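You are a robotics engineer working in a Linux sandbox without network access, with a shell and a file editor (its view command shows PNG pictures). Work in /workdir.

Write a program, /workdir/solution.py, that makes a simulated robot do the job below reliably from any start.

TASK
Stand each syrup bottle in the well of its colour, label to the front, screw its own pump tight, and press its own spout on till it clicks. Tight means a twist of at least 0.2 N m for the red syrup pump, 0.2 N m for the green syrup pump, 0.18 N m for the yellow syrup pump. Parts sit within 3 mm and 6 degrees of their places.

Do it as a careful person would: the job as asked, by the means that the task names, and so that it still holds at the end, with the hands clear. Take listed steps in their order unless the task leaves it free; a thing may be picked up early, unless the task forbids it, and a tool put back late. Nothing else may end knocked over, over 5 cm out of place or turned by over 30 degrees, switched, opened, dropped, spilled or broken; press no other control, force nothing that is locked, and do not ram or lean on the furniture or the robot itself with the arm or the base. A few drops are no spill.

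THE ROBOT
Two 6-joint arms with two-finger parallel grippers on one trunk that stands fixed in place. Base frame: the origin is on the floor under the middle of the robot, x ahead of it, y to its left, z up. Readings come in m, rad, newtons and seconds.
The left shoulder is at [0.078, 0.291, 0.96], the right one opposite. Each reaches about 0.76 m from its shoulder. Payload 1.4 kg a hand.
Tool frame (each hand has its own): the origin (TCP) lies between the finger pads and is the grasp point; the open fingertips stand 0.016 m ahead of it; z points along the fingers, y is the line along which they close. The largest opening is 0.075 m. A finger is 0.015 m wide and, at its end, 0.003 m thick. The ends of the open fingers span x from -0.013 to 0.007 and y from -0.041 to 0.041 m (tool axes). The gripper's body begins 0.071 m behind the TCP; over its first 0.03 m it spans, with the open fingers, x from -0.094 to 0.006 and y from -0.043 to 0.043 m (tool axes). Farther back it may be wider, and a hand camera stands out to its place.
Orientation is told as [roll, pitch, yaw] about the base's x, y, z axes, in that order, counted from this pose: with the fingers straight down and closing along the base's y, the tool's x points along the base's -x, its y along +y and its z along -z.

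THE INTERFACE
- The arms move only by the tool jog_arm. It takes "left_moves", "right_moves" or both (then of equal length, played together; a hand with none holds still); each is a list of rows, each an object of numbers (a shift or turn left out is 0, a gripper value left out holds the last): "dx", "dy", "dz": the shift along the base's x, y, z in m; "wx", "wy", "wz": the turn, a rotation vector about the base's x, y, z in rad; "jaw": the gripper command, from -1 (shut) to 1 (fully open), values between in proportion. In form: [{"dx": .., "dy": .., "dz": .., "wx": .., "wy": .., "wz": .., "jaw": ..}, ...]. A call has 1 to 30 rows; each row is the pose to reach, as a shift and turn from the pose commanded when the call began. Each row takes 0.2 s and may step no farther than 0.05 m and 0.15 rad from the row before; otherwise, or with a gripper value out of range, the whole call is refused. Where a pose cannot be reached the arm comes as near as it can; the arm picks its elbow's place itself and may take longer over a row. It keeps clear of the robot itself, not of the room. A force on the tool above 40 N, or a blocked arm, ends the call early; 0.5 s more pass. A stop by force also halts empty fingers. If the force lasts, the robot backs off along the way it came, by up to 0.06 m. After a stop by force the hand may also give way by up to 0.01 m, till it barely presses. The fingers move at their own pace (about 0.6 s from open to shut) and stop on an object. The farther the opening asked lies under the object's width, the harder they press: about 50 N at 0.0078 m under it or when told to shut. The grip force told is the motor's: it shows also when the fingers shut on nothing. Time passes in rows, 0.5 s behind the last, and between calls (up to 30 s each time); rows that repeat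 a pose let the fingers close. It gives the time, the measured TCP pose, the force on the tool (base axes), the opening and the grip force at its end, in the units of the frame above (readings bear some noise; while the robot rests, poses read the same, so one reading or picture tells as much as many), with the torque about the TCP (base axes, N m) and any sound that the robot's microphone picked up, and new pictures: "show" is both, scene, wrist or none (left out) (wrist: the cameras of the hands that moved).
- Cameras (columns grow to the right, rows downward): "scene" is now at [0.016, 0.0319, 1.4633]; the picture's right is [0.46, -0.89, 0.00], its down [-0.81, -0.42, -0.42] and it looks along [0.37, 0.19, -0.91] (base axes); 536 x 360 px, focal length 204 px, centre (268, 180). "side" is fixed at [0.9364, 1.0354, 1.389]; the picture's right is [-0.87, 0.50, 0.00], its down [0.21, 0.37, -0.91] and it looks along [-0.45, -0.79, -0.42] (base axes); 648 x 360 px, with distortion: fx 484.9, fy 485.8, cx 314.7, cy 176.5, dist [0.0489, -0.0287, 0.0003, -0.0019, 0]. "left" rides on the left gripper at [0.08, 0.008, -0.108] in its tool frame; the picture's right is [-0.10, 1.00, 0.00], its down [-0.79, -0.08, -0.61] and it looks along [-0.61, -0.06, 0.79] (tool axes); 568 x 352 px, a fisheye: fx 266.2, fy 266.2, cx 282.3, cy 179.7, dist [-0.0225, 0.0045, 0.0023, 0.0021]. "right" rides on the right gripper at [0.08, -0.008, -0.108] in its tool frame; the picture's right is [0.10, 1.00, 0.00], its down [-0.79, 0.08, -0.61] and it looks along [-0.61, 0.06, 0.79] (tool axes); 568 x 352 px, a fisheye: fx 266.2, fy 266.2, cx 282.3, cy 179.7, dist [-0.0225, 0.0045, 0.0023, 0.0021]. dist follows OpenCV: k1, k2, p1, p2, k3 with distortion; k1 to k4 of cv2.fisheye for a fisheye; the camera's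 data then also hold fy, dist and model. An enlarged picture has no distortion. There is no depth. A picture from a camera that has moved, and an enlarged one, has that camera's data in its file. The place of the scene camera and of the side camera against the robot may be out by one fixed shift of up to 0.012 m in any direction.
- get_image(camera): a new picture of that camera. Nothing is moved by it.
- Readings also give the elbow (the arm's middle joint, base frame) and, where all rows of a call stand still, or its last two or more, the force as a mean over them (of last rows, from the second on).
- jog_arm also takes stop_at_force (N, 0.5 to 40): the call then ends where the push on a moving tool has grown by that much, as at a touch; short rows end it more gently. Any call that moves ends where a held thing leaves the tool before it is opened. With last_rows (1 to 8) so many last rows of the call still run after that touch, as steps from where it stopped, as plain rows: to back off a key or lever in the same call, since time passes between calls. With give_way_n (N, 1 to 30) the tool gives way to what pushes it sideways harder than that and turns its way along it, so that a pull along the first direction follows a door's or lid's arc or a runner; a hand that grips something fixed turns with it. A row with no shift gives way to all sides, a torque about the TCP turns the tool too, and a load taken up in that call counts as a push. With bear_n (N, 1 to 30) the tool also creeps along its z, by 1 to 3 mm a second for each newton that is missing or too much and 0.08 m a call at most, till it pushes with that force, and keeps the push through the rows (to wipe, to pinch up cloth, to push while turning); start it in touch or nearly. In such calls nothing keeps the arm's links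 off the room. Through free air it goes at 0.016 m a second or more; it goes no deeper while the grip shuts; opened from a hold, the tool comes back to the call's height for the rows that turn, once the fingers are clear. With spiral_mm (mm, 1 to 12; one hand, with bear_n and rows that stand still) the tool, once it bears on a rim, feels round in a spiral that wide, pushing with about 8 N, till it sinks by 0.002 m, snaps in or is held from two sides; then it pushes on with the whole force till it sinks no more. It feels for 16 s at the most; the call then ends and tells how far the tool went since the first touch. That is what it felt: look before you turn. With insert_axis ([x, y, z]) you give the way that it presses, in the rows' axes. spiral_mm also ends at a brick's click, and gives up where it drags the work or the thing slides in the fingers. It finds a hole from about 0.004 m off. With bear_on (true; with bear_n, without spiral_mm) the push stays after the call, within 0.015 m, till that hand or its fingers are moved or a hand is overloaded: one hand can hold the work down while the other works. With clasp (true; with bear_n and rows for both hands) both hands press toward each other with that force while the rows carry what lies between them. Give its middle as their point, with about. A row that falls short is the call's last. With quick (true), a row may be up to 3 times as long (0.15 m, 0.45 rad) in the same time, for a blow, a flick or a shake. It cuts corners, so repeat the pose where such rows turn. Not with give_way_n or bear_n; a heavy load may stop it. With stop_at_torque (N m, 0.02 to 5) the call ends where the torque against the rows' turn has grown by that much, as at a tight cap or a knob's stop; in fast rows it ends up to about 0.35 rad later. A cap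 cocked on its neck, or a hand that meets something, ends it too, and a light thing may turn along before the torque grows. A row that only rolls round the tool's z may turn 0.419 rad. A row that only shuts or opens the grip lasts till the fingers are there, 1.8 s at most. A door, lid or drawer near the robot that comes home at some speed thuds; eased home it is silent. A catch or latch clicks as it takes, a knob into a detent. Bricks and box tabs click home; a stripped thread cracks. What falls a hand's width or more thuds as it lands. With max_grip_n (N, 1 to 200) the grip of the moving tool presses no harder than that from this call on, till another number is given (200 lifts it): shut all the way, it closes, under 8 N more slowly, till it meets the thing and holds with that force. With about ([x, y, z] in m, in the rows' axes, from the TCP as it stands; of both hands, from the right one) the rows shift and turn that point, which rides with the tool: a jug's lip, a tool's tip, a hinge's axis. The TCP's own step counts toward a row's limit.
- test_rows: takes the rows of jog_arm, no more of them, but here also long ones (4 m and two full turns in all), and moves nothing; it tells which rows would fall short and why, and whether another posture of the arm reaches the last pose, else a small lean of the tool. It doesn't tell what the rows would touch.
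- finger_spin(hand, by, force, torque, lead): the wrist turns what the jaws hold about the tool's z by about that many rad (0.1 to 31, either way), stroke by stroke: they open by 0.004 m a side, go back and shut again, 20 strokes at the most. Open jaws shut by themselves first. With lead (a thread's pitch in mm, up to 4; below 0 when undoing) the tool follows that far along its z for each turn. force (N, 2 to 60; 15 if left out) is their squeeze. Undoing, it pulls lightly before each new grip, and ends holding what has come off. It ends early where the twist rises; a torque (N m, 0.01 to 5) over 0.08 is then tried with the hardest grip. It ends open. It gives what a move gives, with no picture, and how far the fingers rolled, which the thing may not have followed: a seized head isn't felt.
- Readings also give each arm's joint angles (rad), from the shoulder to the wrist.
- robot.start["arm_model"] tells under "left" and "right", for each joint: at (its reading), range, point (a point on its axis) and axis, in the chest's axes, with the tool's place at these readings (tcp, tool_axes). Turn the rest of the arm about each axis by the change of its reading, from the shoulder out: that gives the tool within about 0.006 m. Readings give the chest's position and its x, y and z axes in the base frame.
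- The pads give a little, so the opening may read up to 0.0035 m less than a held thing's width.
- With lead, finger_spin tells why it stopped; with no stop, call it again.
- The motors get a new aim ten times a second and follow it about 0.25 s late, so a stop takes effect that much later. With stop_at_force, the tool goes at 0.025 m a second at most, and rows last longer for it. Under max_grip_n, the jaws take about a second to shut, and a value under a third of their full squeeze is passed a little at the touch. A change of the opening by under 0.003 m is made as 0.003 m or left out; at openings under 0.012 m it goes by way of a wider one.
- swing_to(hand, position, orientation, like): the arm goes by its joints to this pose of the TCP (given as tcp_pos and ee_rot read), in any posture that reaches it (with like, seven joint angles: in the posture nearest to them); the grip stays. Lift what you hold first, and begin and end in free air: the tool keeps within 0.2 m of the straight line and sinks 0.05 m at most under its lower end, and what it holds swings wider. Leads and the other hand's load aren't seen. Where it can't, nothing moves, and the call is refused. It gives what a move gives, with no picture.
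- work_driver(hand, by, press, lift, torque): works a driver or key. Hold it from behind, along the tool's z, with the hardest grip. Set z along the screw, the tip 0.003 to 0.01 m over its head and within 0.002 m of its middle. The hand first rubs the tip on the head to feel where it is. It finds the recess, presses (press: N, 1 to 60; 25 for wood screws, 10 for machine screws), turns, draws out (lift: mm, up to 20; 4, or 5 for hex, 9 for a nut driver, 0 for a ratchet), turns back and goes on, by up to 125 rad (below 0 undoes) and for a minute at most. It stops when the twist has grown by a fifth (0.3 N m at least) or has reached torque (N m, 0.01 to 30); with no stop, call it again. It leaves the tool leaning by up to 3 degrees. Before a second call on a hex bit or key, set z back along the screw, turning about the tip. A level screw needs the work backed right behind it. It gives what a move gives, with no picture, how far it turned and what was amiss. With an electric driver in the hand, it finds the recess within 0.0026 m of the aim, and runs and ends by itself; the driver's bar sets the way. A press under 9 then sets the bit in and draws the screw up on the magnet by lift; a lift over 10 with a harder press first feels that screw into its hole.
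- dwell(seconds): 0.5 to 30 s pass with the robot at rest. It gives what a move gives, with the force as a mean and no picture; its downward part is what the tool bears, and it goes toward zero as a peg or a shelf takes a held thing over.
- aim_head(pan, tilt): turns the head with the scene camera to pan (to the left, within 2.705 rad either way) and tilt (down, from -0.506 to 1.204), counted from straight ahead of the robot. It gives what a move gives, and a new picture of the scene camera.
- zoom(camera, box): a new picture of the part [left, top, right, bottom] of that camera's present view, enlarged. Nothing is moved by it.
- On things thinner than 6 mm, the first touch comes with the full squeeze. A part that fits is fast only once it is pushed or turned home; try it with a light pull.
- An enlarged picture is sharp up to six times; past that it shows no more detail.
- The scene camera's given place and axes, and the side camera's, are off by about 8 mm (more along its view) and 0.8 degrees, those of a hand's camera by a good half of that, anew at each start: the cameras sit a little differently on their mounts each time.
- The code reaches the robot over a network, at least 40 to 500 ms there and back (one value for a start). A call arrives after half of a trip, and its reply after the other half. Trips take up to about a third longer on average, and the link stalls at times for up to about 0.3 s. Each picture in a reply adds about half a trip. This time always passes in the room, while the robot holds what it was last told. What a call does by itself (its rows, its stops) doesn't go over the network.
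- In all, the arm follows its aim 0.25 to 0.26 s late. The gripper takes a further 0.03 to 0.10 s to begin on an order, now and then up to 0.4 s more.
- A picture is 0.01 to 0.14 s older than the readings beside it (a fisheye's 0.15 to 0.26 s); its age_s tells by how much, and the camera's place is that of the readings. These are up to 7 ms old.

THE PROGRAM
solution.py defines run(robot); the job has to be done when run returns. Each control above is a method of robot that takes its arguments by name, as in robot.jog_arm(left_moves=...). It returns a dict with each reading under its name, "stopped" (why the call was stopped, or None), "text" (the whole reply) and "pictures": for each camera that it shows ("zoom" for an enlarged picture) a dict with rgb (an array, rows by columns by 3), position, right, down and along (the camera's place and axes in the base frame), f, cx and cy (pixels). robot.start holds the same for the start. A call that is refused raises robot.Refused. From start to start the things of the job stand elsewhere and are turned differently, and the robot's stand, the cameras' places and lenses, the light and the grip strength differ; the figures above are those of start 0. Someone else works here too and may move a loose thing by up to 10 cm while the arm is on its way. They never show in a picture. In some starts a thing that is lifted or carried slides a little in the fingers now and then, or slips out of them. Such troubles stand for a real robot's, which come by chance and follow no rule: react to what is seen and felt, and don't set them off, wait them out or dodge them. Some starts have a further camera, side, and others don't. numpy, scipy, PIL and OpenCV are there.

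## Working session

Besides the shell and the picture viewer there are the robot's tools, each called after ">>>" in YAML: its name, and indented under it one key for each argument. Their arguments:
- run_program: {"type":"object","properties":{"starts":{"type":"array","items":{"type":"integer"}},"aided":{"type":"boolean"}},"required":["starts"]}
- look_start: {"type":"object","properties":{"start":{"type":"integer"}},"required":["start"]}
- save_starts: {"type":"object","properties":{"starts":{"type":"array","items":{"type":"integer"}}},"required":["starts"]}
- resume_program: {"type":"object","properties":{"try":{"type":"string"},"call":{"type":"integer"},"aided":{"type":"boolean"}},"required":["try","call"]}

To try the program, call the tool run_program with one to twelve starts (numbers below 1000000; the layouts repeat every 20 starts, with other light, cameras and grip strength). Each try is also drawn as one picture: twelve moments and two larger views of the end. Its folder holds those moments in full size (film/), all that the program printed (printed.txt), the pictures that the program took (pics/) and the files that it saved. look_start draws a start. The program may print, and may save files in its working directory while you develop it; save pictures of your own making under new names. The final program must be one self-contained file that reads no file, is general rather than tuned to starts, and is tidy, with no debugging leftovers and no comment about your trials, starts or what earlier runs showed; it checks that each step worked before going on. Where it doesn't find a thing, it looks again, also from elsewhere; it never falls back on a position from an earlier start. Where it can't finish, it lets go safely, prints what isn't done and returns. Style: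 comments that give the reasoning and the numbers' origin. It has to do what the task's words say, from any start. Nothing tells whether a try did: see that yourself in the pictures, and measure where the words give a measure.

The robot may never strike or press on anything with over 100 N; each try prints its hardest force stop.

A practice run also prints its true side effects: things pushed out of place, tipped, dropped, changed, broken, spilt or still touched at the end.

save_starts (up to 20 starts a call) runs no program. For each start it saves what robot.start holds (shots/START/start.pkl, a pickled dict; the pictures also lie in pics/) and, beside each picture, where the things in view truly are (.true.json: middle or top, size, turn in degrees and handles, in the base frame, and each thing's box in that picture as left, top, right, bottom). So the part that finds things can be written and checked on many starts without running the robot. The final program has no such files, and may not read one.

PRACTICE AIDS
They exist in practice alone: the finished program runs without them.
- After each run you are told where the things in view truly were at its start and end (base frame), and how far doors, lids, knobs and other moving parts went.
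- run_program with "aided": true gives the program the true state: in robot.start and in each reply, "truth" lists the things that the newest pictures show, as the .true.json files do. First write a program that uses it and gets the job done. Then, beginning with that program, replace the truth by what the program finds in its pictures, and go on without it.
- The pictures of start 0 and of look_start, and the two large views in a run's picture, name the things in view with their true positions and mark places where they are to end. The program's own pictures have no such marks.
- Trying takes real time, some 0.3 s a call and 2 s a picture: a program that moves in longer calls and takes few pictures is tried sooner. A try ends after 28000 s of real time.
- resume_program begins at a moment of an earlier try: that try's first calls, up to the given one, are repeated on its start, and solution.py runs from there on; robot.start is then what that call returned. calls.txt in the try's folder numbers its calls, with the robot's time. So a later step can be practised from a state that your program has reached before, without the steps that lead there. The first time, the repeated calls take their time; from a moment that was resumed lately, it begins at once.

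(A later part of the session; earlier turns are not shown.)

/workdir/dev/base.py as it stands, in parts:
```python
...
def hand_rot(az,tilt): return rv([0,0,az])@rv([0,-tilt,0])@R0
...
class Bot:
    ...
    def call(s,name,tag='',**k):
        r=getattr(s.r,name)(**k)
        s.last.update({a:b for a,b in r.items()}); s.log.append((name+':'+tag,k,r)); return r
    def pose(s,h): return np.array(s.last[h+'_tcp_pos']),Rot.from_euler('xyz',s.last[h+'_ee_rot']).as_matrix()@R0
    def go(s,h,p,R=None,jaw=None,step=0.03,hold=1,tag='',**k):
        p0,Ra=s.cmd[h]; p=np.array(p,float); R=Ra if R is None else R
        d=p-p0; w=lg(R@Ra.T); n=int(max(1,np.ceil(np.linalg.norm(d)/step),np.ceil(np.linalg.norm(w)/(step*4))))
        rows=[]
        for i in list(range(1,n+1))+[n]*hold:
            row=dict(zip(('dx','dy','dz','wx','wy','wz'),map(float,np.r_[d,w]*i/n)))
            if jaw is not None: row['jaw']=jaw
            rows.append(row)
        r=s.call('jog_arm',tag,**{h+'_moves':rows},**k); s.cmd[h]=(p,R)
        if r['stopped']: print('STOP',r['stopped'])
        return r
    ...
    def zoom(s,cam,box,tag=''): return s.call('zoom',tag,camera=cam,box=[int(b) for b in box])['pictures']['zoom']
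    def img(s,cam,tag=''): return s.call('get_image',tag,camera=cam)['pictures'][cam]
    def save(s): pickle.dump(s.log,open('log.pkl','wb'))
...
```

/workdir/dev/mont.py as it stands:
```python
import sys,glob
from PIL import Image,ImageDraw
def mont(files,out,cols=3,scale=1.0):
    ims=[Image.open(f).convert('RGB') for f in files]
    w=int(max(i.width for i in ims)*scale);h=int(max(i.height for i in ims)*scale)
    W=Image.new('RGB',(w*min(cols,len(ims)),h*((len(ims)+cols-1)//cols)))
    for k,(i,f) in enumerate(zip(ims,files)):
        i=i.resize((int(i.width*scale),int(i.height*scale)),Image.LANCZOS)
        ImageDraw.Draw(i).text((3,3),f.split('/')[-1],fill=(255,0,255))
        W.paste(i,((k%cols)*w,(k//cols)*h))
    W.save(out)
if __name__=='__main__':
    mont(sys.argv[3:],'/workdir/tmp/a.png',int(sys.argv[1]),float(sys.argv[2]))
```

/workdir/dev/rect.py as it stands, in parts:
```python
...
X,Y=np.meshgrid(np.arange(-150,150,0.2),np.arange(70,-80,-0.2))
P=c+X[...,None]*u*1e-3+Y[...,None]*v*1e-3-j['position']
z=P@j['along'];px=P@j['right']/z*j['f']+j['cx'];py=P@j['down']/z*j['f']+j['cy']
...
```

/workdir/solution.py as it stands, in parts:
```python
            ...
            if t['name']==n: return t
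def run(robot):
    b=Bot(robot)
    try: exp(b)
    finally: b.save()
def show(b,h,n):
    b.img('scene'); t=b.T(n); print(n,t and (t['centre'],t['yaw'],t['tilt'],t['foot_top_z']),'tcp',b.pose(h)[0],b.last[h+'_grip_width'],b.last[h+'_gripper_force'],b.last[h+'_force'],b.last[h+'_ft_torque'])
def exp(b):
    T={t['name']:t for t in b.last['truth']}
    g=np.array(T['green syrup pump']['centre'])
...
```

View /workdir/tmp/a.png

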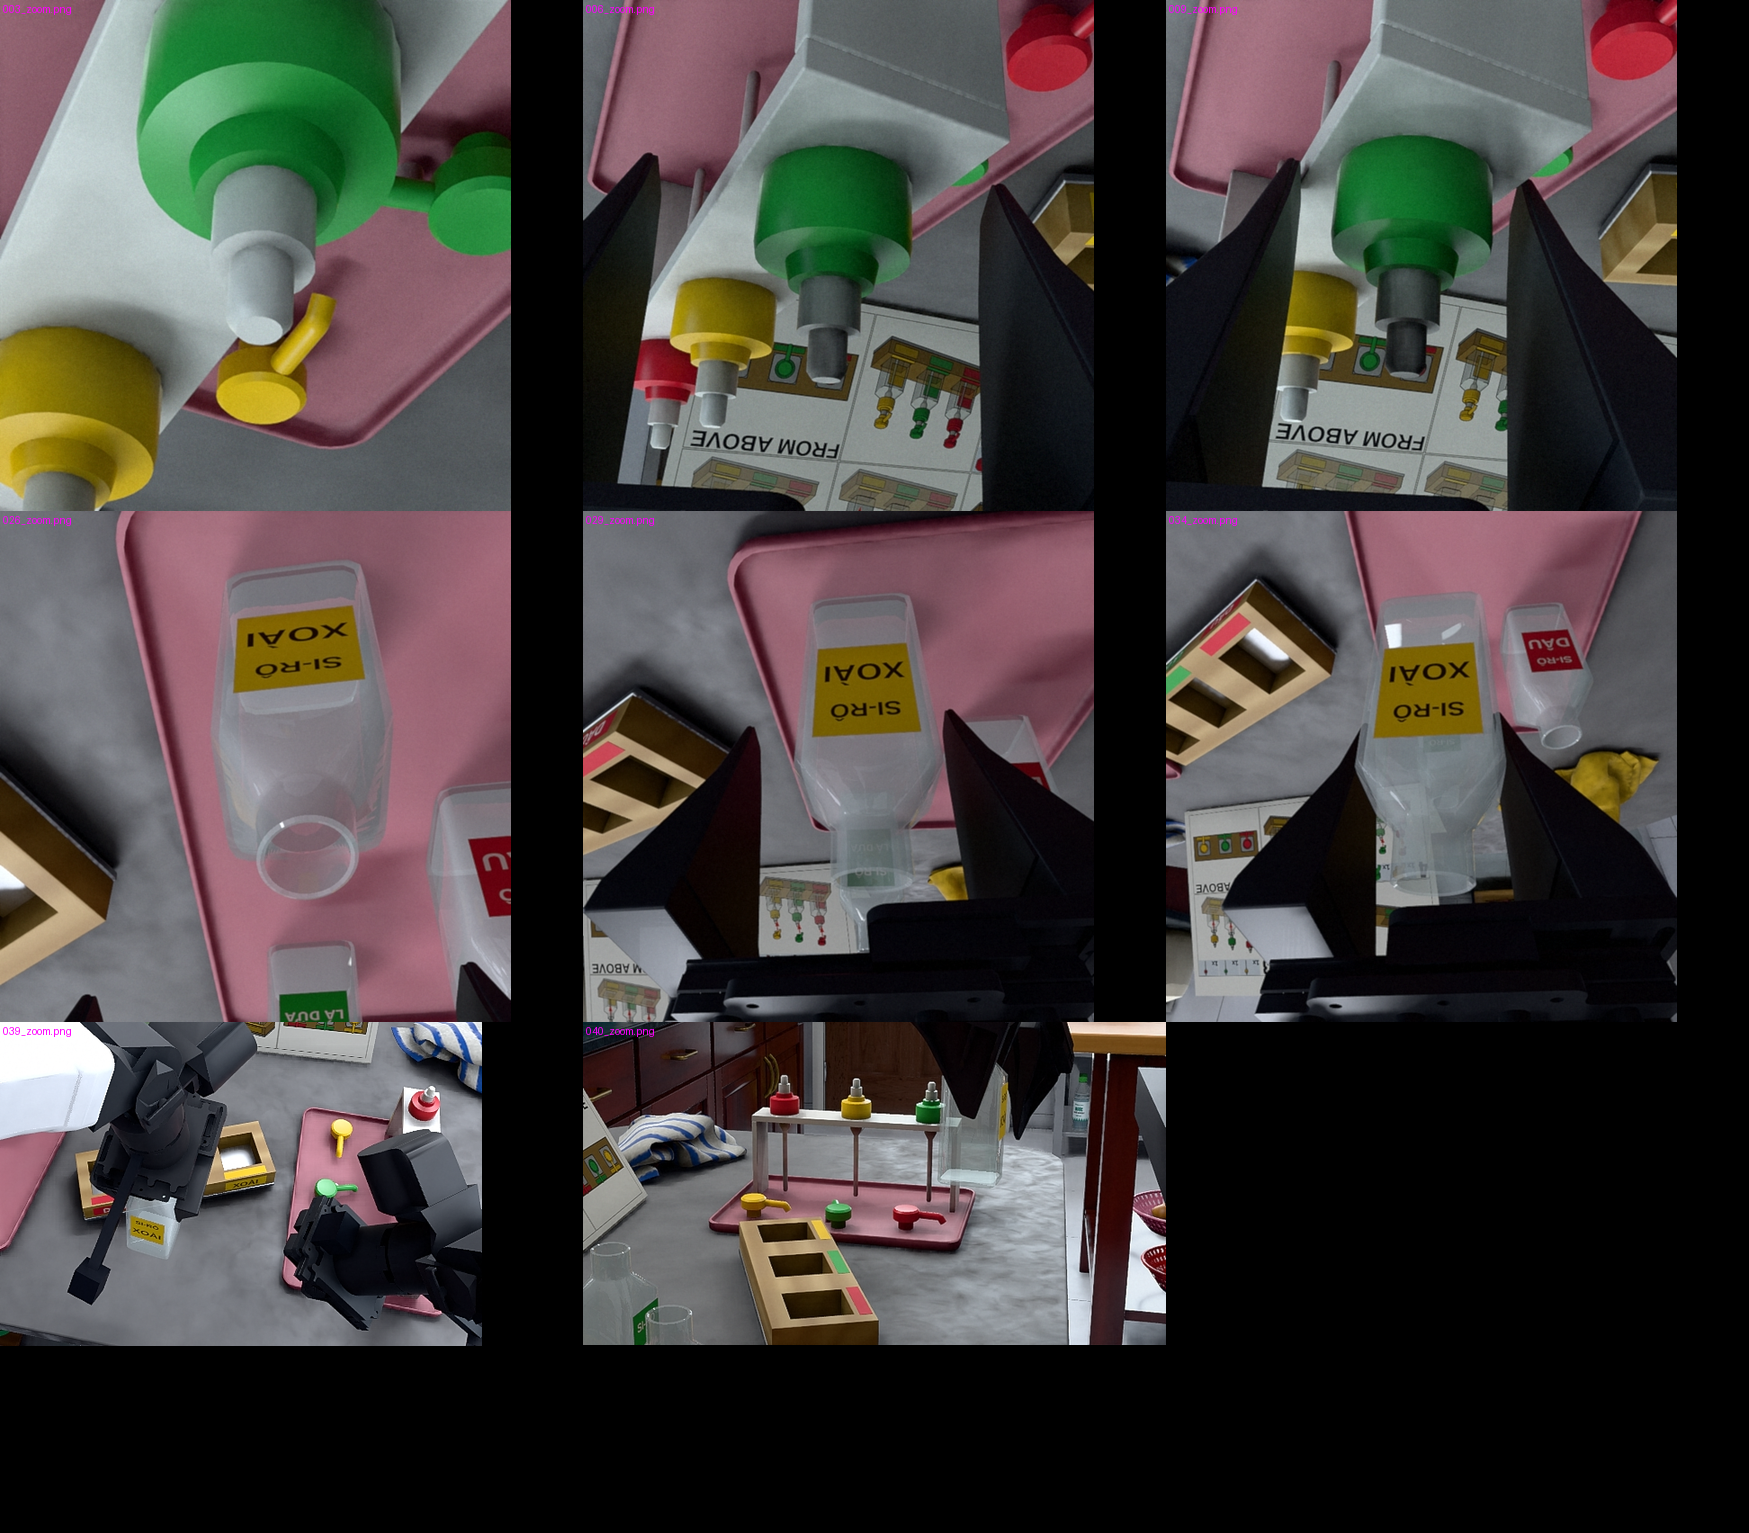

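```bash
cd /workdir; python3 - <<'E'
import re
s=open('dev/base.py').read()
s=s.replace("if r['stopped']: print('STOP',r['stopped'])","if r['stopped']: print('STOP',r['stopped']); s.cmd[h]=s.pose(h)")
s+='''
def run(robot):
    b=Bot(robot)
    try: exp(b)
    finally: b.save()
def show(b,h,n,cam='scene'):
    b.img(cam); t=b.T(n); print(n,t and (t['centre'],t['yaw'],t['tilt']),'tcp',b.pose(h)[0],b.last[h+'_grip_width'],b.last[h+'_gripper_force'],b.last[h+'_force'],b.last[h+'_ft_torque'])
'''
open('dev/base.py','w').write(s)
E
cat > dev/e3.py <<'E'
def exp(b):
    T={t['name']:t for t in b.last['truth']}
    t=T['syrup stand']; a=t['yaw']*D; u=np.array([np.cos(a),np.sin(a),0]); c=np.array(t['centre'])
    p=c+u*0.0425; az=a+90*D
    b.go('left',[0.36,0.2,0.95],hand_rot(az,15*D))
    for dz,tl,daz,dx,dy in [(0.16,15,0,-0.05,0),(0.16,15,-40,-0.05,0),(0.16,15,-80,-0.05,0),(0.16,30,-40,-0.05,0),(0.16,0,-40,-0.05,0),(0.16,15,-40,-0.1,0.1),(0.16,15,-40,-0.1,-0.05),(0.10,15,-40,0,0),(0.10,15,0,0,0),(0.10,15,30,0,0)]:
        b.go('left',c+[dx,dy,dz],hand_rot(az+daz*D,tl*D)); b.zoom('left',[114,0,454,220],'calib')
    b.go('left',[p[0],p[1],0.82],hand_rot(az,15*D),jaw=0.6)
    b.go('left',[p[0],p[1],0.767],step=0.01,stop_at_force=8)
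    b.img('left')
    b.go('left',[p[0],p[1],0.767],jaw=-1,hold=5,max_grip_n=50)
    show(b,'left','syrup stand')
    print(b.call('dwell',seconds=1)['left_force'])
    b.go('left',[p[0],p[1],0.785],step=0.005)
    print(b.call('dwell',seconds=1)['left_force'])
    show(b,'left','syrup stand')
    b.go('left',[p[0],p[1],0.767],step=0.005)
    b.go('left',[p[0]-0.04,p[1],0.767],hand_rot(az-20*D,15*D),step=0.005)
    show(b,'left','syrup stand')
    b.go('left',[p[0]-0.10,p[1],0.767],hand_rot(az-50*D,15*D),step=0.005)
    show(b,'left','syrup stand')
    p=b.cmd['left'][0]
    b.go('left',p,jaw=0.6,hold=3)
    b.go('left',p+[0,0,0.15])
    show(b,'left','syrup stand')
E
cat dev/base.py dev/e3.py > solution.py
```

```text
(no output)
```

>>> run_program:
  starts: [7]
  aided: true

```text
start 7: the program ran to its end; ended at 51 s after 38 calls; force stops 0; side effects: none; picture: runs/006_start7/film.png
truly, at the start (base frame, m): syrup stand middle [0.481, 0.117, 0.749], turned -67.0 degrees; red syrup bottle middle [0.479, 0.419, 0.794], turned -96.0 degrees; green syrup bottle middle [0.555, 0.331, 0.794], turned -96.0 degrees; yellow syrup bottle middle [0.386, 0.348, 0.794], turned -96.0 degrees; red syrup pump middle [0.577, -0.18, 0.807], turned -90.0 degrees; red pump spout middle [0.404, -0.097, 0.745], turned -90.0 degrees; green syrup pump middle [0.407, -0.181, 0.807], turned -90.0 degrees; green pump spout middle [0.494, -0.097, 0.745], turned 19.0 degrees; yellow syrup pump middle [0.492, -0.18, 0.807], turned -90.0 degrees; yellow pump spout middle [0.574, -0.096, 0.745], turned -90.0 degrees; syrup bottle tray middle [0.475, 0.379, 0.735], turned -96.0 degrees; syrup pump tray middle [0.492, -0.138, 0.781], turned -90.0 degrees
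truly, at the end (base frame, m): syrup stand middle [0.42, 0.127, 0.749], turned -108.0 degrees; red syrup bottle middle [0.479, 0.419, 0.794], turned -96.0 degrees; green syrup bottle middle [0.555, 0.331, 0.794], turned -96.0 degrees; yellow syrup bottle middle [0.386, 0.348, 0.794], turned -96.0 degrees; red syrup pump middle [0.577, -0.18, 0.807], turned -90.0 degrees; red pump spout middle [0.404, -0.097, 0.745], turned -90.0 degrees; green syrup pump middle [0.407, -0.181, 0.807], turned -90.0 degrees; green pump spout middle [0.494, -0.097, 0.745], turned 19.0 degrees; yellow syrup pump middle [0.492, -0.18, 0.807], turned -90.0 degrees; yellow pump spout middle [0.574, -0.096, 0.745], turned -90.0 degrees; syrup pump tray middle [0.492, -0.138, 0.781], turned -90.0 degrees; syrup bottle tray middle [0.475, 0.379, 0.735], turned -96.0 degrees; syrup bar leaflet middle [0.816, 0.08, 0.863], turned -87.0 degrees
syrup stand ([0.481, 0.117, 0.749], -67.0, 0) tcp [0.5021 0.0734 0.769 ] 0.0352 55.1 [-4.5, 1.8, -0.2] [-0.67, -0.74, -0.07]
[-3.7, 1.8, 0.2]
[-0.9, 0.7, -13.6]
syrup stand ([0.479, 0.118, 0.752], -67.0, 1) tcp [0.5005 0.0737 0.7746] 0.0352 55.3 [-0.9, 0.7, -13.6] [-0.44, -0.32, 0.0]
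syrup stand ([0.456, 0.118, 0.749], -80.0, 0) tcp [0.4681 0.0694 0.7695] 0.0352 54.5 [2.3, -5.6, 2.7] [0.56, 0.14, 0.91]
syrup stand ([0.42, 0.127, 0.749], -108.0, 0) tcp [0.4092 0.073  0.7686] 0.0352 55.1 [5.5, -0.1, 3.4] [-0.27, 0.52, 0.97]
syrup stand ([0.42, 0.127, 0.749], -108.0, 0) tcp [0.3986 0.0779 0.9153] 0.0604 0.1 [-0.9, -0.3, -1.1] [-0.02, 0.01, 0.01]
```

```bash
cd /workdir; cat > dev/v0.py <<'E'
import numpy as np, cv2, pickle
from scipy.spatial.transform import Rotation as Rot
from scipy.optimize import least_squares
from PIL import Image
np.set_printoptions(precision=4,suppress=True,linewidth=200)
def rv(v): return Rot.from_rotvec(v).as_matrix()
def lg(R): return Rot.from_matrix(R).as_rotvec()
D=np.pi/180
R0=np.diag([-1.,1.,-1.])
class View:
    def __init__(s,p):
        s.rgb=p['rgb']; s.im=cv2.GaussianBlur(p['rgb'].astype(np.float32),(0,0),0.8)
        u,_,v=np.linalg.svd(np.array([p['right'],p['down'],p['along']]).T); s.R=u@v; s.p=np.array(p['position'])
        s.f=p['f']; s.c=np.array([p['cx'],p['cy']])-0.5
    def px(s,P): return P[...,:2]/P[...,2:]*s.f+s.c
def seg(a,b,n):
    a=np.array(a,float);b=np.array(b,float);t=(np.arange(n)+0.5)/n*0.9+0.05
    return a+t[:,None]*(b-a),np.tile((b-a)/np.linalg.norm(b-a),(n,1))
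def rect(cx,cy,w,h,z,step=0.004):
    c=[(cx-w/2,cy-h/2,z),(cx+w/2,cy-h/2,z),(cx+w/2,cy+h/2,z),(cx-w/2,cy+h/2,z)]
    return [seg(c[i],c[(i+1)%4],max(2,int(np.linalg.norm(np.subtract(c[i],c[(i+1)%4]))/step))) for i in range(4)]
def stand(g=(0.248,0.082,0.0498,0.054,0.010,-0.033,0.085)):
    L,W,w,sl,sw,sy,pt=g
    E=rect(0,0,0.248,W,0)
    for i in(-1,0,1): E+=rect(i*pt,0,w,w,0)+rect(i*pt,sy,sl,sw,0)
    return np.vstack([e[0] for e in E]),np.vstack([e[1] for e in E])
def search(v,R,t,P,T,rng):
    Pc=P@R.T+t; u=v.px(Pc); d=v.px(Pc+1e-4*T@R.T)-u; d/=np.linalg.norm(d,axis=1)[:,None]; n=np.c_[-d[:,1],d[:,0]]
    s=np.arange(-rng-1,rng+1.01,0.5); Q=(u[:,None]+s[None,:,None]*n[:,None]).astype(np.float32)
    pr=sum(cv2.remap(v.im,Q[...,0]+np.float32(k)*d[:,None,0].astype('f'),Q[...,1]+np.float32(k)*d[:,None,1].astype('f'),cv2.INTER_LINEAR,borderMode=cv2.BORDER_REPLICATE) for k in(-1.5,0,1.5))/3
    g=np.linalg.norm(pr[:,2:]-pr[:,:-2],axis=2); s=s[1:-1]
    k=np.argmax((np.minimum(g,12)+0.2*g)[:,1:-1]*((g[:,1:-1]>=g[:,2:])&(g[:,1:-1]>=g[:,:-2]))*np.exp(-0.5*(s[1:-1]/rng)**2*2),axis=1)+1; i=np.arange(len(P))
    a,b,c=g[i,k-1],g[i,k],g[i,k+1]; off=s[k]+0.5*np.clip(0.5*(a-c)/np.minimum(a-2*b+c,-1e-6),-1,1)
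    h,w=v.rgb.shape[:2]
    ok=(b>3)&(u[:,0]>2)&(u[:,0]<w-3)&(u[:,1]>2)&(u[:,1]<h-3)&(Pc[:,2]>0)
    return u+off[:,None]*n,n,ok
def fit(v,R,t,P,T,rngs=(12,8,5,3,2,2)):
    for rng in rngs:
        q,n,ok=search(v,R,t,P,T,rng)
        f=lambda x:((v.px(P[ok]@(rv(x[:3])@R).T+t+x[3:]*0.1)-q[ok])*n[ok]).sum(1)
        r=least_squares(f,np.zeros(6),loss='cauchy',f_scale=max(0.4,rng/5)); R=rv(r.x[:3])@R;t=t+r.x[3:]*0.1
    return R,t,r.fun,(q,n,ok)
def draw(v,Pcs,sc=1):
    im=cv2.resize(v.rgb,None,fx=sc,fy=sc,interpolation=cv2.INTER_CUBIC)
    for Pc in Pcs:
        for u in (v.px(Pc)+0.5)*sc-0.5: cv2.circle(im,tuple(np.round(u*16).astype(int)),10,(255,0,255),-1,cv2.LINE_AA,4)
    return im
def masks(im):
    r,g,b=[im[...,i] for i in range(3)]; m=im.max(2)+10
    return {'red':(r-np.maximum(g,b))/m,'green':(g-np.maximum(r,b))/m,'yellow':(np.minimum(r,g)-b)/m}
def grid(ims,cols,out='/workdir/tmp/a.png',sc=1):
    h=max(i.shape[0] for i in ims);w=max(i.shape[1] for i in ims)
    W=np.zeros((h*((len(ims)+cols-1)//cols),w*cols,3),np.uint8)
    for k,i in enumerate(ims): W[k//cols*h:k//cols*h+i.shape[0],k%cols*w:k%cols*w+i.shape[1]]=i
    Image.fromarray(cv2.resize(W,None,fx=sc,fy=sc,interpolation=cv2.INTER_AREA)).save(out)
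E
cat > dev/t1.py <<'E'
from v0 import *
L=pickle.load(open('../runs/006_start7/log.pkl','rb'))
Rs=rv([0,0,-67*D]);ps=np.array([0.481,0.117,0.767])
P,T=stand();ims=[];obs=[]
for i,(n,k,r) in enumerate(L):
    if n!='zoom:calib': continue
    v=View(r['pictures']['zoom']); rd=L[i-1][2]
    G=np.hypot(cv2.Sobel(v.im,-1,1,0),cv2.Sobel(v.im,-1,0,1)).max(2); G=cv2.GaussianBlur(np.minimum(G,80),(0,0),2)
    best=[]
    for a in np.arange(-6,6.1,0.5):
      for b in np.arange(-6,6.1,0.5):
       for c in (-4,-2,0,2,4):
        Rc=rv(np.array([a,b,c])*D); R=Rc@v.R.T@Rs; t=Rc@v.R.T@(ps-v.p)
        u=np.clip(v.px(P@R.T+t).round().astype(int),0,567); best.append((G[u[:,1],u[:,0]].mean(),R,t))
    _,R,t=max(best,key=lambda x:x[0])
    R,t,res,ob=fit(v,R,t,P,T); obs.append((v,R,t,ob))
    Rt=Rs@R.T; pt=ps-Rt@t; dR=Rt@v.R.T
    tcp=np.array(rd['left_tcp_pos']); tt=pt+dR@(tcp-v.p)
    print(i,'n',len(res),'med %.2f'%np.median(abs(res)),'rot err',np.round(lg(dR)/D,2),'tcp err',np.round((tt-tcp)*1e3,1),rd['left_joint angles'])
    ims.append(draw(v,[P@R.T+t]))
grid(ims[:6],3,sc=0.8)
g0=np.array((0.248,0.082,0.0498,0.054,0.010,-0.033,0.085))
def f(x):
    P2,_=stand(g0); eps=1e-6
    for j in range(1,7):
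        g=g0.copy(); g[j]+=eps; P2=P2+(stand(g)[0]-stand(g0)[0])/eps*x[j]*1e-3
    return np.concatenate([((v.px(P2[ok]@(rv(x[7+6*i:10+6*i])@R).T+t+x[10+6*i:13+6*i]*0.1)-q[ok])*n[ok]).sum(1) for i,(v,R,t,(q,n,ok)) in enumerate(obs)]+[x[:1]])
r=least_squares(f,np.zeros(7+6*len(obs)),loss='cauchy',f_scale=0.4); print(g0*1e3+r.x[:7],np.median(abs(r.fun)))
E
cd dev; sed -i 's/0.248,0.082,0.0498/0.2481,0.0821,0.0498/; s/E=rect(0,0,0.248,/E=rect(0,0,0.2481,/' v0.py t1.py; python3 t1.py
```

```text
3 n 357 med 0.63 rot err [ 7.4  -2.3   2.55] tcp err [  6.5 -10.4   6.6] [0.461, 0.522, 0.0, 1.428, 1.007, 1.761, 0.838]
5 n 391 med 0.15 rot err [0.71 2.53 0.61] tcp err [ 6.5  0.2 -5.7] [0.461, 0.501, 0.0, 1.47, 0.927, 1.625, 0.176]
7 n 394 med 0.15 rot err [1.08 2.18 0.52] tcp err [-0.7 -2.3 -4.7] [0.457, 0.499, 0.0, 1.463, 0.942, 1.449, -0.508]
9 n 395 med 0.14 rot err [ 0.75  2.64 -0.32] tcp err [ 6.   0.3 -6.9] [0.475, 0.281, 0.0, 1.834, 0.525, 1.649, 0.147]
11 n 379 med 0.14 rot err [0.   1.43 0.08] tcp err [10.7 -3.8 -4.5] [0.443, 0.777, 0.0, 1.025, 1.328, 1.58, 0.145]
13 n 336 med 0.23 rot err [-0.07  3.48  0.18] tcp err [ 3.3 -2.4 -3.9] [0.255, 0.192, 0.0, 1.89, 0.815, 1.571, -0.028]
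15 n 352 med 0.68 rot err [8.48 6.17 4.17] tcp err [ 27.4 -23.   11.7] [0.63, 0.429, 0.0, 1.571, 0.885, 1.649, 0.314]
17 n 372 med 0.14 rot err [0.62 2.32 0.33] tcp err [ 6.2  0.2 -4.5] [0.412, 0.723, 0.0, 1.346, 0.82, 1.613, 0.122]
19 n 383 med 0.13 rot err [ 0.23  2.   -0.29] tcp err [10.7  3.3 -3.9] [0.412, 0.75, 0.0, 1.293, 0.909, 1.751, 0.784]
21 n 284 med 0.81 rot err [-2.46 -2.72  0.25] tcp err [ 9.3 10.3  8.9] [0.412, 0.782, 0.0, 1.234, 1.049, 1.819, 1.316]
[248.1     81.9635  49.7317  54.0378   9.9518 -33.8678  85.0546] 0.1566951334080226
```

View /workdir/tmp/a.png

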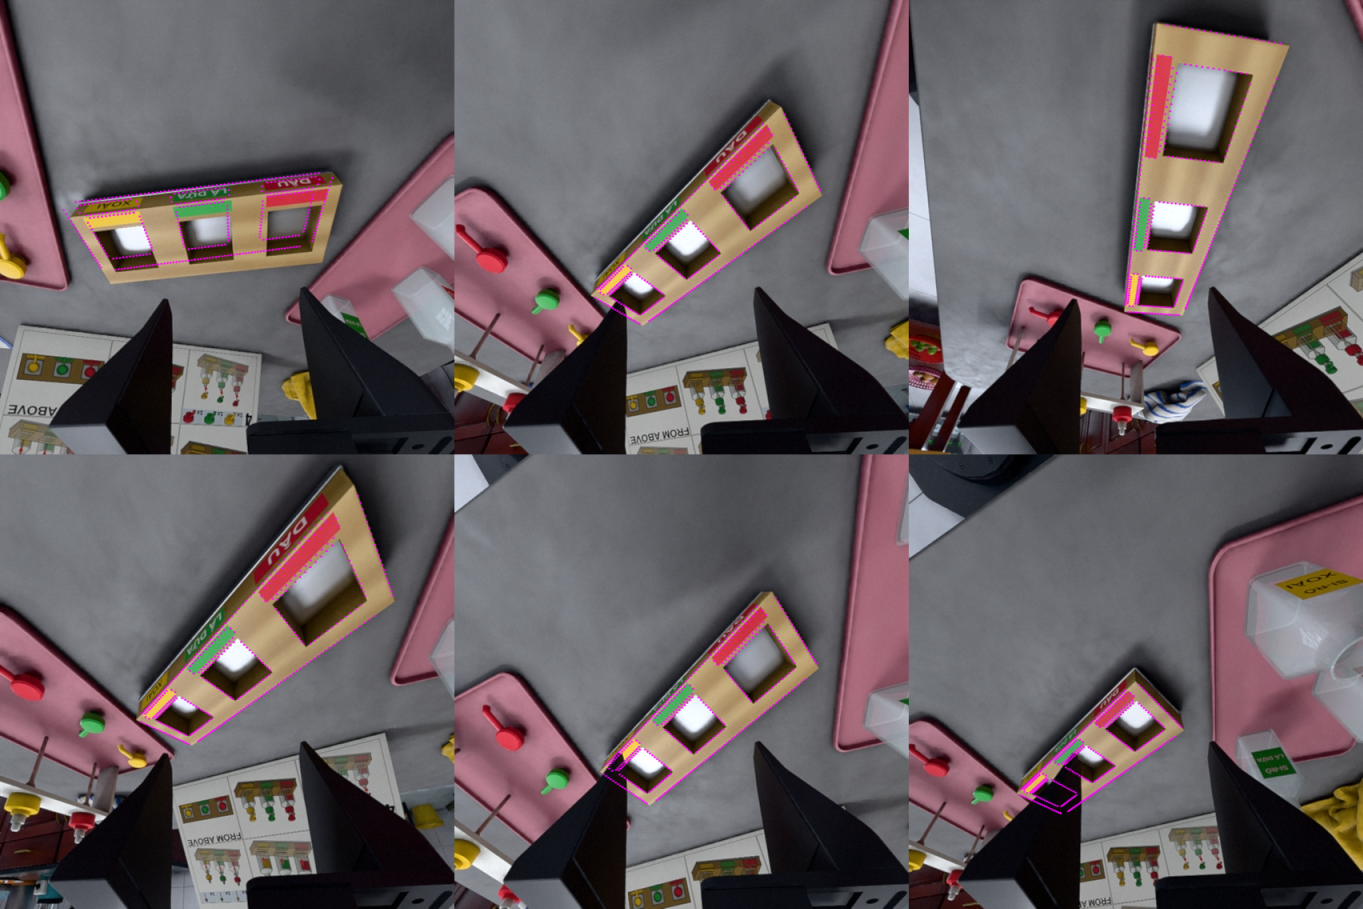

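```bash
cd /workdir; cat > dev/e4.py <<'E'
def exp(b):
    b.go('left',[0.30,0.42,1.0],hand_rot(0,0)); b.go('right',[0.36,-0.36,1.0],hand_rot(0,0))
    b.go('right',[0.40,-0.36,0.84],hand_rot(0,0))
    for j in (1,0.4,-0.2,-0.7):
        b.go('right',[0.40,-0.36,0.84],jaw=j,hold=4); b.zoom('right',[174,100,394,320],'fing')
    b.go('right',[0.36,-0.36,1.0],jaw=1)
    b.go('left',[0.36,0.30,0.98],hand_rot(0,0))
    for j in (1,0.4,-0.2,-0.7):
        b.go('left',[0.36,0.30,0.98],jaw=j,hold=4); b.zoom('left',[174,100,394,320],'fing')
    b.go('left',[0.33,0.12,0.93],hand_rot(0,0),jaw=1)
    b.go('right',[0.33,-0.06,0.97],hand_rot(90*D,55*D))
    b.zoom('right',[134,30,434,330],'other')
E
cat dev/base.py dev/e4.py > solution.py
```

```text
(no output)
```

>>> run_program:
  starts: [7,2,5,8]

```text
start 7: the program ran to its end; ended at 30 s after 24 calls; force stops 0; side effects: none; picture: runs/007_start7/film.png
truly, at the start (base frame, m): syrup stand middle [0.481, 0.117, 0.749], turned -67.0 degrees; red syrup bottle middle [0.479, 0.419, 0.794], turned -96.0 degrees; green syrup bottle middle [0.555, 0.331, 0.794], turned -96.0 degrees; yellow syrup bottle middle [0.386, 0.348, 0.794], turned -96.0 degrees; red syrup pump middle [0.577, -0.18, 0.807], turned -90.0 degrees; red pump spout middle [0.404, -0.097, 0.745], turned -90.0 degrees; green syrup pump middle [0.407, -0.181, 0.807], turned -90.0 degrees; green pump spout middle [0.494, -0.097, 0.745], turned 19.0 degrees; yellow syrup pump middle [0.492, -0.18, 0.807], turned -90.0 degrees; yellow pump spout middle [0.574, -0.096, 0.745], turned -90.0 degrees; syrup bottle tray middle [0.475, 0.379, 0.735], turned -96.0 degrees; syrup pump tray middle [0.492, -0.138, 0.781], turned -90.0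 degrees
truly, at the end (base frame, m): syrup stand middle [0.481, 0.117, 0.749], turned -67.0 degrees; red syrup bottle middle [0.479, 0.419, 0.794], turned -96.0 degrees; green syrup bottle middle [0.555, 0.331, 0.794], turned -96.0 degrees; yellow syrup bottle middle [0.386, 0.348, 0.794], turned -96.0 degrees; red syrup pump middle [0.577, -0.18, 0.807], turned -90.0 degrees; red pump spout middle [0.404, -0.097, 0.745], turned -90.0 degrees; green syrup pump middle [0.407, -0.181, 0.807], turned -90.0 degrees; green pump spout middle [0.494, -0.097, 0.745], turned 19.0 degrees; yellow syrup pump middle [0.492, -0.18, 0.807], turned -90.0 degrees; yellow pump spout middle [0.574, -0.096, 0.745], turned -90.0 degrees; syrup pump tray middle [0.492, -0.138, 0.781], turned -90.0 degrees; syrup bottle tray middle [0.475, 0.379, 0.735], turned -96.0 degrees

start 2: the program ran to its end; ended at 35 s after 24 calls; force stops 0; side effects: none; picture: runs/007_start2/film.png
truly, at the start (base frame, m): syrup stand middle [0.493, 0.066, 0.749], turned -119.0 degrees; red syrup bottle middle [0.478, 0.369, 0.794], turned -101.0 degrees; green syrup bottle middle [0.547, 0.274, 0.794], turned -101.0 degrees; yellow syrup bottle middle [0.38, 0.306, 0.794], turned -101.0 degrees; red syrup pump middle [0.568, -0.222, 0.807], turned -86.0 degrees; red pump spout middle [0.389, -0.152, 0.745], turned -86.0 degrees; green syrup pump middle [0.398, -0.236, 0.807], turned -86.0 degrees; green pump spout middle [0.474, -0.145, 0.745], turned -86.0 degrees; yellow syrup pump middle [0.483, -0.229, 0.807], turned -86.0 degrees; yellow pump spout middle [0.559, -0.139, 0.745], turned -86.0 degrees; syrup bottle tray middle [0.471, 0.329, 0.735], turned -101.0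 degrees; syrup pump tray middle [0.48, -0.187, 0.781], turned -86.0 degrees
truly, at the end (base frame, m): syrup stand middle [0.493, 0.066, 0.749], turned -119.0 degrees; red syrup bottle middle [0.478, 0.369, 0.794], turned -101.0 degrees; green syrup bottle middle [0.547, 0.274, 0.794], turned -101.0 degrees; yellow syrup bottle middle [0.38, 0.306, 0.794], turned -101.0 degrees; red syrup pump middle [0.568, -0.222, 0.807], turned -86.0 degrees; red pump spout middle [0.389, -0.152, 0.745], turned -86.0 degrees; green syrup pump middle [0.398, -0.236, 0.807], turned -86.0 degrees; green pump spout middle [0.474, -0.145, 0.745], turned -86.0 degrees; yellow syrup pump middle [0.483, -0.229, 0.807], turned -86.0 degrees; yellow pump spout middle [0.559, -0.139, 0.745], turned -86.0 degrees; syrup pump tray middle [0.48, -0.187, 0.781], turned -86.0 degrees; syrup bottle tray middle [0.471, 0.329, 0.735], turned -101.0 degrees

start 5: the program ran to its end; ended at 33 s after 24 calls; force stops 0; side effects: none; picture: runs/007_start5/film.png
truly, at the start (base frame, m): syrup stand middle [0.504, 0.044, 0.749], turned -138.0 degrees; red syrup bottle middle [0.506, 0.338, 0.794], turned -93.0 degrees; green syrup bottle middle [0.587, 0.254, 0.794], turned -93.0 degrees; yellow syrup bottle middle [0.417, 0.262, 0.794], turned -93.0 degrees; red syrup pump middle [0.622, -0.225, 0.807], turned -89.0 degrees; red pump spout middle [0.448, -0.144, 0.745], turned -89.0 degrees; green syrup pump middle [0.452, -0.228, 0.807], turned -89.0 degrees; green pump spout middle [0.546, -0.147, 0.745], turned 170.0 degrees; yellow syrup pump middle [0.537, -0.226, 0.807], turned -89.0 degrees; yellow pump spout middle [0.618, -0.141, 0.745], turned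 -89.0 degrees; syrup bottle tray middle [0.504, 0.298, 0.735], turned -93.0 degrees
truly, at the end (base frame, m): syrup stand middle [0.504, 0.044, 0.749], turned -138.0 degrees; red syrup bottle middle [0.506, 0.338, 0.794], turned -93.0 degrees; green syrup bottle middle [0.587, 0.254, 0.794], turned -93.0 degrees; yellow syrup bottle middle [0.417, 0.262, 0.794], turned -93.0 degrees; red syrup pump middle [0.622, -0.225, 0.807], turned -89.0 degrees; red pump spout middle [0.448, -0.144, 0.745], turned -89.0 degrees; green syrup pump middle [0.452, -0.228, 0.807], turned -89.0 degrees; green pump spout middle [0.546, -0.147, 0.745], turned 170.0 degrees; yellow syrup pump middle [0.537, -0.226, 0.807], turned -89.0 degrees; yellow pump spout middle [0.618, -0.141, 0.745], turned -89.0 degrees; syrup pump tray middle [0.536, -0.184, 0.781], turned -89.0 degrees; syrup bottle tray middle [0.504, 0.298, 0.735], turned -93.0 degrees

start 8: the program ran to its end; ended at 37 s after 24 calls; force stops 0; side effects: none; picture: runs/007_start8/film.png
truly, at the start (base frame, m): syrup stand middle [0.446, 0.067, 0.749], turned 26.0 degrees; red syrup bottle middle [0.495, 0.362, 0.794], turned -85.0 degrees; green syrup bottle middle [0.586, 0.29, 0.794], turned -85.0 degrees; yellow syrup bottle middle [0.417, 0.275, 0.794], turned -85.0 degrees; red syrup pump middle [0.567, -0.211, 0.807], turned -88.0 degrees; red pump spout middle [0.392, -0.133, 0.745], turned -88.0 degrees; green syrup pump middle [0.397, -0.217, 0.807], turned -88.0 degrees; green pump spout middle [0.477, -0.13, 0.745], turned -88.0 degrees; yellow syrup pump middle [0.482, -0.214, 0.807], turned -88.0 degrees; yellow pump spout middle [0.562, -0.127, 0.745], turned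 -88.0 degrees; syrup bottle tray middle [0.498, 0.322, 0.735], turned -85.0 degrees; syrup pump tray middle [0.481, -0.172, 0.781], turned -88.0 degrees
truly, at the end (base frame, m): syrup stand middle [0.446, 0.067, 0.749], turned 26.0 degrees; red syrup bottle middle [0.495, 0.362, 0.794], turned -85.0 degrees; green syrup bottle middle [0.586, 0.29, 0.794], turned -85.0 degrees; yellow syrup bottle middle [0.417, 0.275, 0.794], turned -85.0 degrees; red syrup pump middle [0.567, -0.211, 0.807], turned -88.0 degrees; red pump spout middle [0.392, -0.133, 0.745], turned -88.0 degrees; green syrup pump middle [0.397, -0.217, 0.807], turned -88.0 degrees; green pump spout middle [0.477, -0.13, 0.745], turned -88.0 degrees; yellow syrup pump middle [0.482, -0.214, 0.807], turned -88.0 degrees; yellow pump spout middle [0.562, -0.127, 0.745], turned -88.0 degrees; syrup pump tray middle [0.481, -0.172, 0.781], turned -88.0 degrees; syrup bottle tray middle [0.498, 0.322, 0.735], turned -85.0 degrees
```

```bash
cd /workdir; python3 dev/mont.py 3 0.85 $(ls runs/007_start7/pics/*zoom.png | sed -n '1p;3p;5p;9p') $(ls runs/007_start2/pics/*zoom.png | sed -n '1p')  $(ls runs/007_start8/pics/*zoom.png | sed -n '1p')
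```

```text
(no output)
```

View /workdir/tmp/a.png

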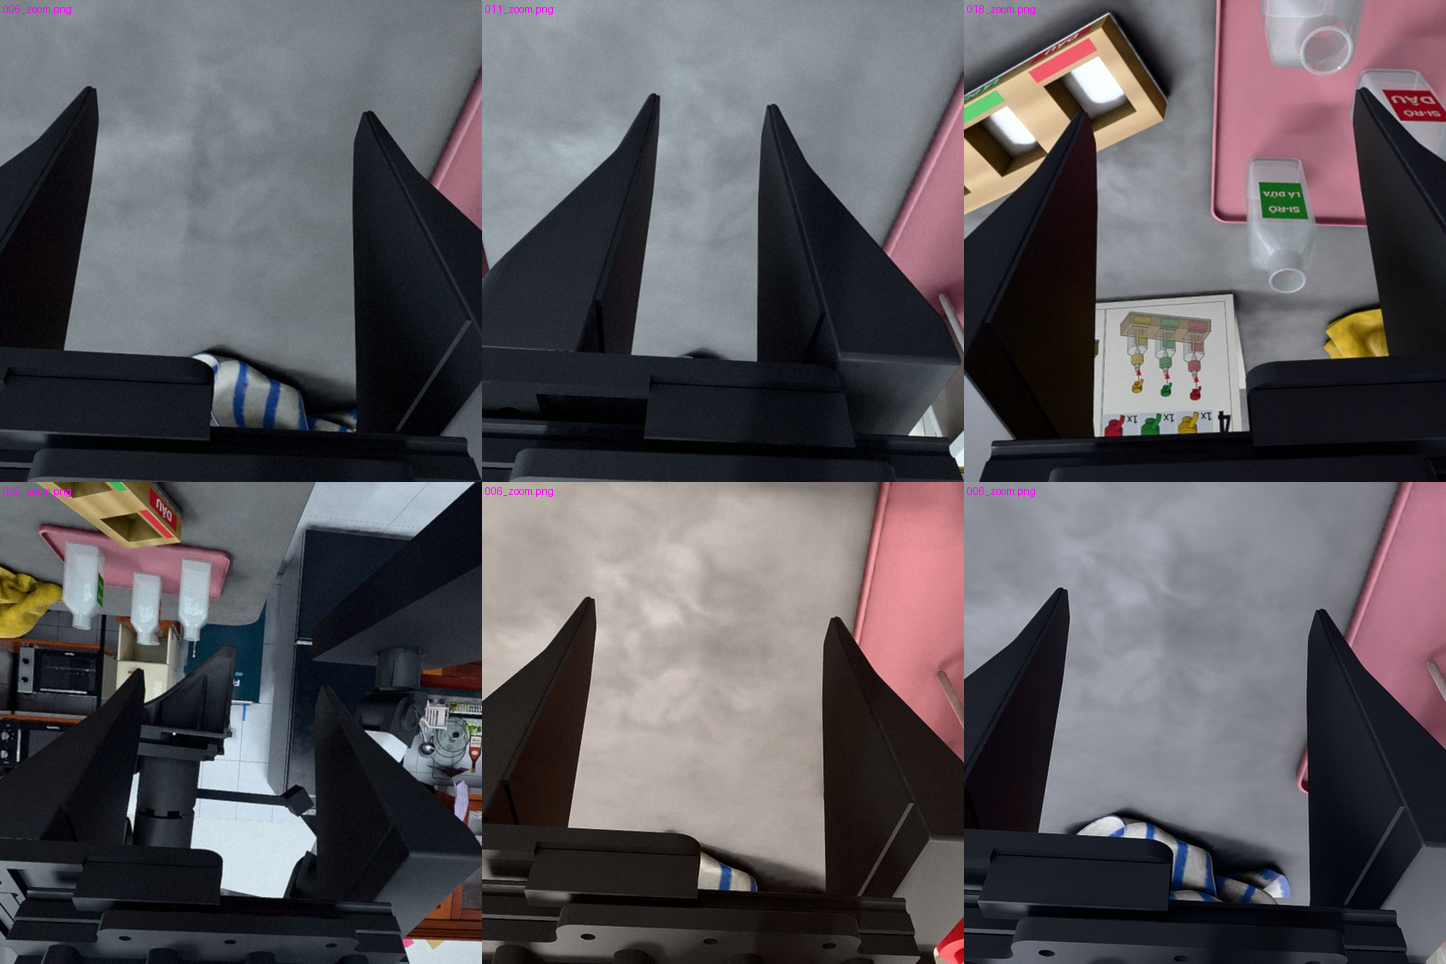

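```bash
cd /workdir/dev; cat > t2.py <<'E'
from v0 import *
def apex(v,guess,rad=45):
    x0,y0=(guess-rad).astype(int); k=4
    g=v.rgb[y0:y0+2*rad,x0:x0+2*rad].astype('f').mean(2); g=cv2.resize(g,None,fx=k,fy=k,interpolation=cv2.INTER_CUBIC)
    lo=np.percentile(g,3); hi=np.median(g[:rad*k//2])
    n,lab=cv2.connectedComponents((g<(lo+hi)/2).astype(np.uint8))
    b=lab[-1][lab[-1]>0]
    m=lab==np.bincount(b).argmax(); ys,xs=np.nonzero(m); top=ys<ys.min()+3*k
    return (np.array([xs[top].mean(),ys[top].mean()])+0.5)/k-0.5+[x0,y0]
out=[]
for s in (7,2,5,8):
    L=pickle.load(open(f'../runs/007_start{s}/log.pkl','rb')); dat={'left':[],'right':[]}
    for i,(n,k,r) in enumerate(L):
        if n!='zoom:fing': continue
        h=k['camera']; v=View(r['pictures']['zoom']); rd=L[i-1][2]
        p=np.array(rd[h+'_tcp_pos']); R=Rot.from_euler('xyz',rd[h+'_ee_rot']).as_matrix()@R0; w=rd[h+'_grip_width']
        Rc=R.T@v.R; pc=R.T@(v.p-p)
        if w>0.07 and s==7: print(h,pc,Rc)
        try: A=[apex(v,v.px((np.array([0.005,sg*(w/2+0.001),0.016])-pc)@Rc)) for sg in(-1,1)]
        except Exception as e: continue
        dat[h].append((v,w,np.array(A),Rc,pc))
    for h,d in dat.items():
        if h=='left' and s in(2,5,8,7): d=d[1:] if s==7 else d
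        def f(x): return np.concatenate([(v.px((np.array([[0.005,sg*(w/2+x[4]),0.016] for sg in(-1,1)])-pc-x[:3])@Rc@rv([0,0,x[3]]))-A).ravel() for v,w,A,Rc,pc in d])
        r=least_squares(f,np.zeros(5),loss='cauchy',x_scale=1e-3); print(s,h,'shift',np.round(r.x[:3]*1e3,1),'roll %.2f delta %.2f'%(r.x[3]/D,r.x[4]*1e3),np.round(abs(r.fun).reshape(-1,4).max(1),1),[x[1] for x in d])
E
python3 t2.py
```

```text
right [ 0.0795 -0.0085 -0.108 ] [[ 0.0981 -0.7866 -0.6097]
 [ 0.9952  0.0766  0.0612]
 [-0.0015 -0.6128  0.7903]]
left [ 0.0804  0.0075 -0.1074] [[-0.0963 -0.7864 -0.6101]
 [ 0.9954 -0.0771 -0.0578]
 [-0.0016 -0.6129  0.7902]]
7 left shift [-9.7 -4.3  9.4] roll -0.57 delta 2.92 [41.  28.6 58.1] [0.0528, 0.03, 0.0112]
7 right shift [-6.5  3.   5.4] roll -0.18 delta 1.60 [1.  1.  0.2 0.4] [0.0752, 0.0528, 0.03, 0.0112]
2 left shift [-2.5 -2.7  1.3] roll -0.28 delta 1.82 [47.7 47.7 38.1  0.6] [0.075, 0.053, 0.03, 0.011]
2 right shift [ 9.1  1.8 -5.7] roll -0.07 delta 1.72 [60.9  0.4  0.9  0.6] [0.075, 0.053, 0.03, 0.011]
5 left shift [2.4 0.4 2. ] roll 0.37 delta 1.70 [55.7 58.2 18.4  0.6] [0.0751, 0.0531, 0.0299, 0.011]
5 right shift [-0.9 -0.8  3.2] roll 0.12 delta 1.82 [48.4  0.4  0.3  2.8] [0.0751, 0.0531, 0.0299, 0.011]
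8 left shift [1.3 0.4 2.5] roll -0.00 delta 1.70 [40.4  0.5 54.8  0.1] [0.075, 0.0529, 0.03, 0.0109]
8 right shift [ 3.1  1.6 -0.1] roll 0.14 delta 1.67 [50.1  0.4  0.3  0.6] [0.075, 0.0529, 0.03, 0.0109]
```

```bash
cd /workdir/dev; cat > t3.py <<'E'
from v0 import *
import matplotlib; matplotlib.use('Agg'); import matplotlib.pyplot as plt
exec(open('t2.py').read().split('out=[]')[0].split('from v0 import *')[1])
init={7:[-6.5,3,5.4],2:[9.1,1.8,-5.7],5:[-.9,-.8,3.2],8:[3.1,1.6,-.1]}
fig,ax=plt.subplots(1,2,figsize=(13,6)); OUT=[]
for s in (7,2,5,8):
    L=pickle.load(open(f'../runs/007_start{s}/log.pkl','rb')); d=[]
    for i,(n,k,r) in enumerate(L):
        if n!='zoom:fing' or k['camera']!='right': continue
        h='right'; v=View(r['pictures']['zoom']); rd=L[i-1][2]; w=rd[h+'_grip_width']
        Rc=np.array([[0.0995,-0.787,-0.609],[0.995,0.0787,0.0609],[0,-0.612,0.791]]); pc=np.array([0.08,-0.008,-0.108])+np.array(init[s])*1e-3
        A=[apex(v,v.px((np.array([0.005,sg*(w/2+0.0017),0.016])-pc)@Rc),14) for sg in(-1,1)]
        d.append((v,w,np.array(A),Rc,pc))
    def f(x): return np.concatenate([(v.px((np.array([[0.005,sg*(w/2+x[4]),0.016] for sg in(-1,1)])-pc-x[:3])@Rc@rv([0,0,x[3]]))-A).ravel() for v,w,A,Rc,pc in d])
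    r=least_squares(f,np.zeros(5),loss='cauchy',x_scale=1e-3); print(s,np.round(r.x[:3]*1e3+init[s],1),'roll %.2f delta %.2f'%(r.x[3]/D,r.x[4]*1e3),np.round(abs(r.fun).reshape(-1,4).max(1),1))
    for v,w,A,Rc,pc in d[:3]:
        pc=pc+r.x[:3]; Rc=Rc@rv([0,0,r.x[3]]); g=v.im.mean(2)
        for sg,a in zip((-1,1),A):
            pts=[];po=[]
            for y in range(int(a[1])+1,int(a[1])+240,2):
                x=int(a[0]+(sg*8 if y>a[1]+20 else 0)+ (sg*(y-a[1])*0.3)); 
                if not 0<x<567: continue
                for dr,lst in((-sg,pts),(sg,po)):
                    xx=x
                    while 1<xx<566 and g[y,xx]<75: xx+=dr
                    if 1<xx<566 and xx!=x: lst.append((xx-dr*(g[y,xx]-75)/(g[y,xx]-g[y,xx-dr]),y))
            ray=np.c_[(np.array(pts)-v.c)/v.f,np.ones(len(pts))]@Rc.T; P=pc+ray*((sg*w/2-pc[1])/ray[:,1])[:,None]
            if w>0.05: ax[0].plot(P[:,0]*1e3,P[:,2]*1e3,'.',ms=2)
            ray=np.c_[(np.array(po)-v.c)/v.f,np.ones(len(po))]@Rc.T; P=pc+ray*((0.005-pc[0])/ray[:,0])[:,None]
            ax[1].plot((sg*P[:,1]-w/2)*1e3,P[:,2]*1e3,'.',ms=2,color='rb'[sg>0])
for a in ax: a.set_aspect('equal');a.grid();a.invert_yaxis()
ax[0].set_xlim(-90,20);ax[1].set_xlim(-5,50)
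plt.savefig('../tmp/a.png',dpi=90)
E
python3 t3.py
```

```text
Traceback (most recent call last):
  File "/workdir/dev/t3.py", line 2, in <module>
    import matplotlib; matplotlib.use('Agg'); import matplotlib.pyplot as plt
    ^^^^^^^^^^^^^^^^^
ModuleNotFoundError: No module named 'matplotlib'
```

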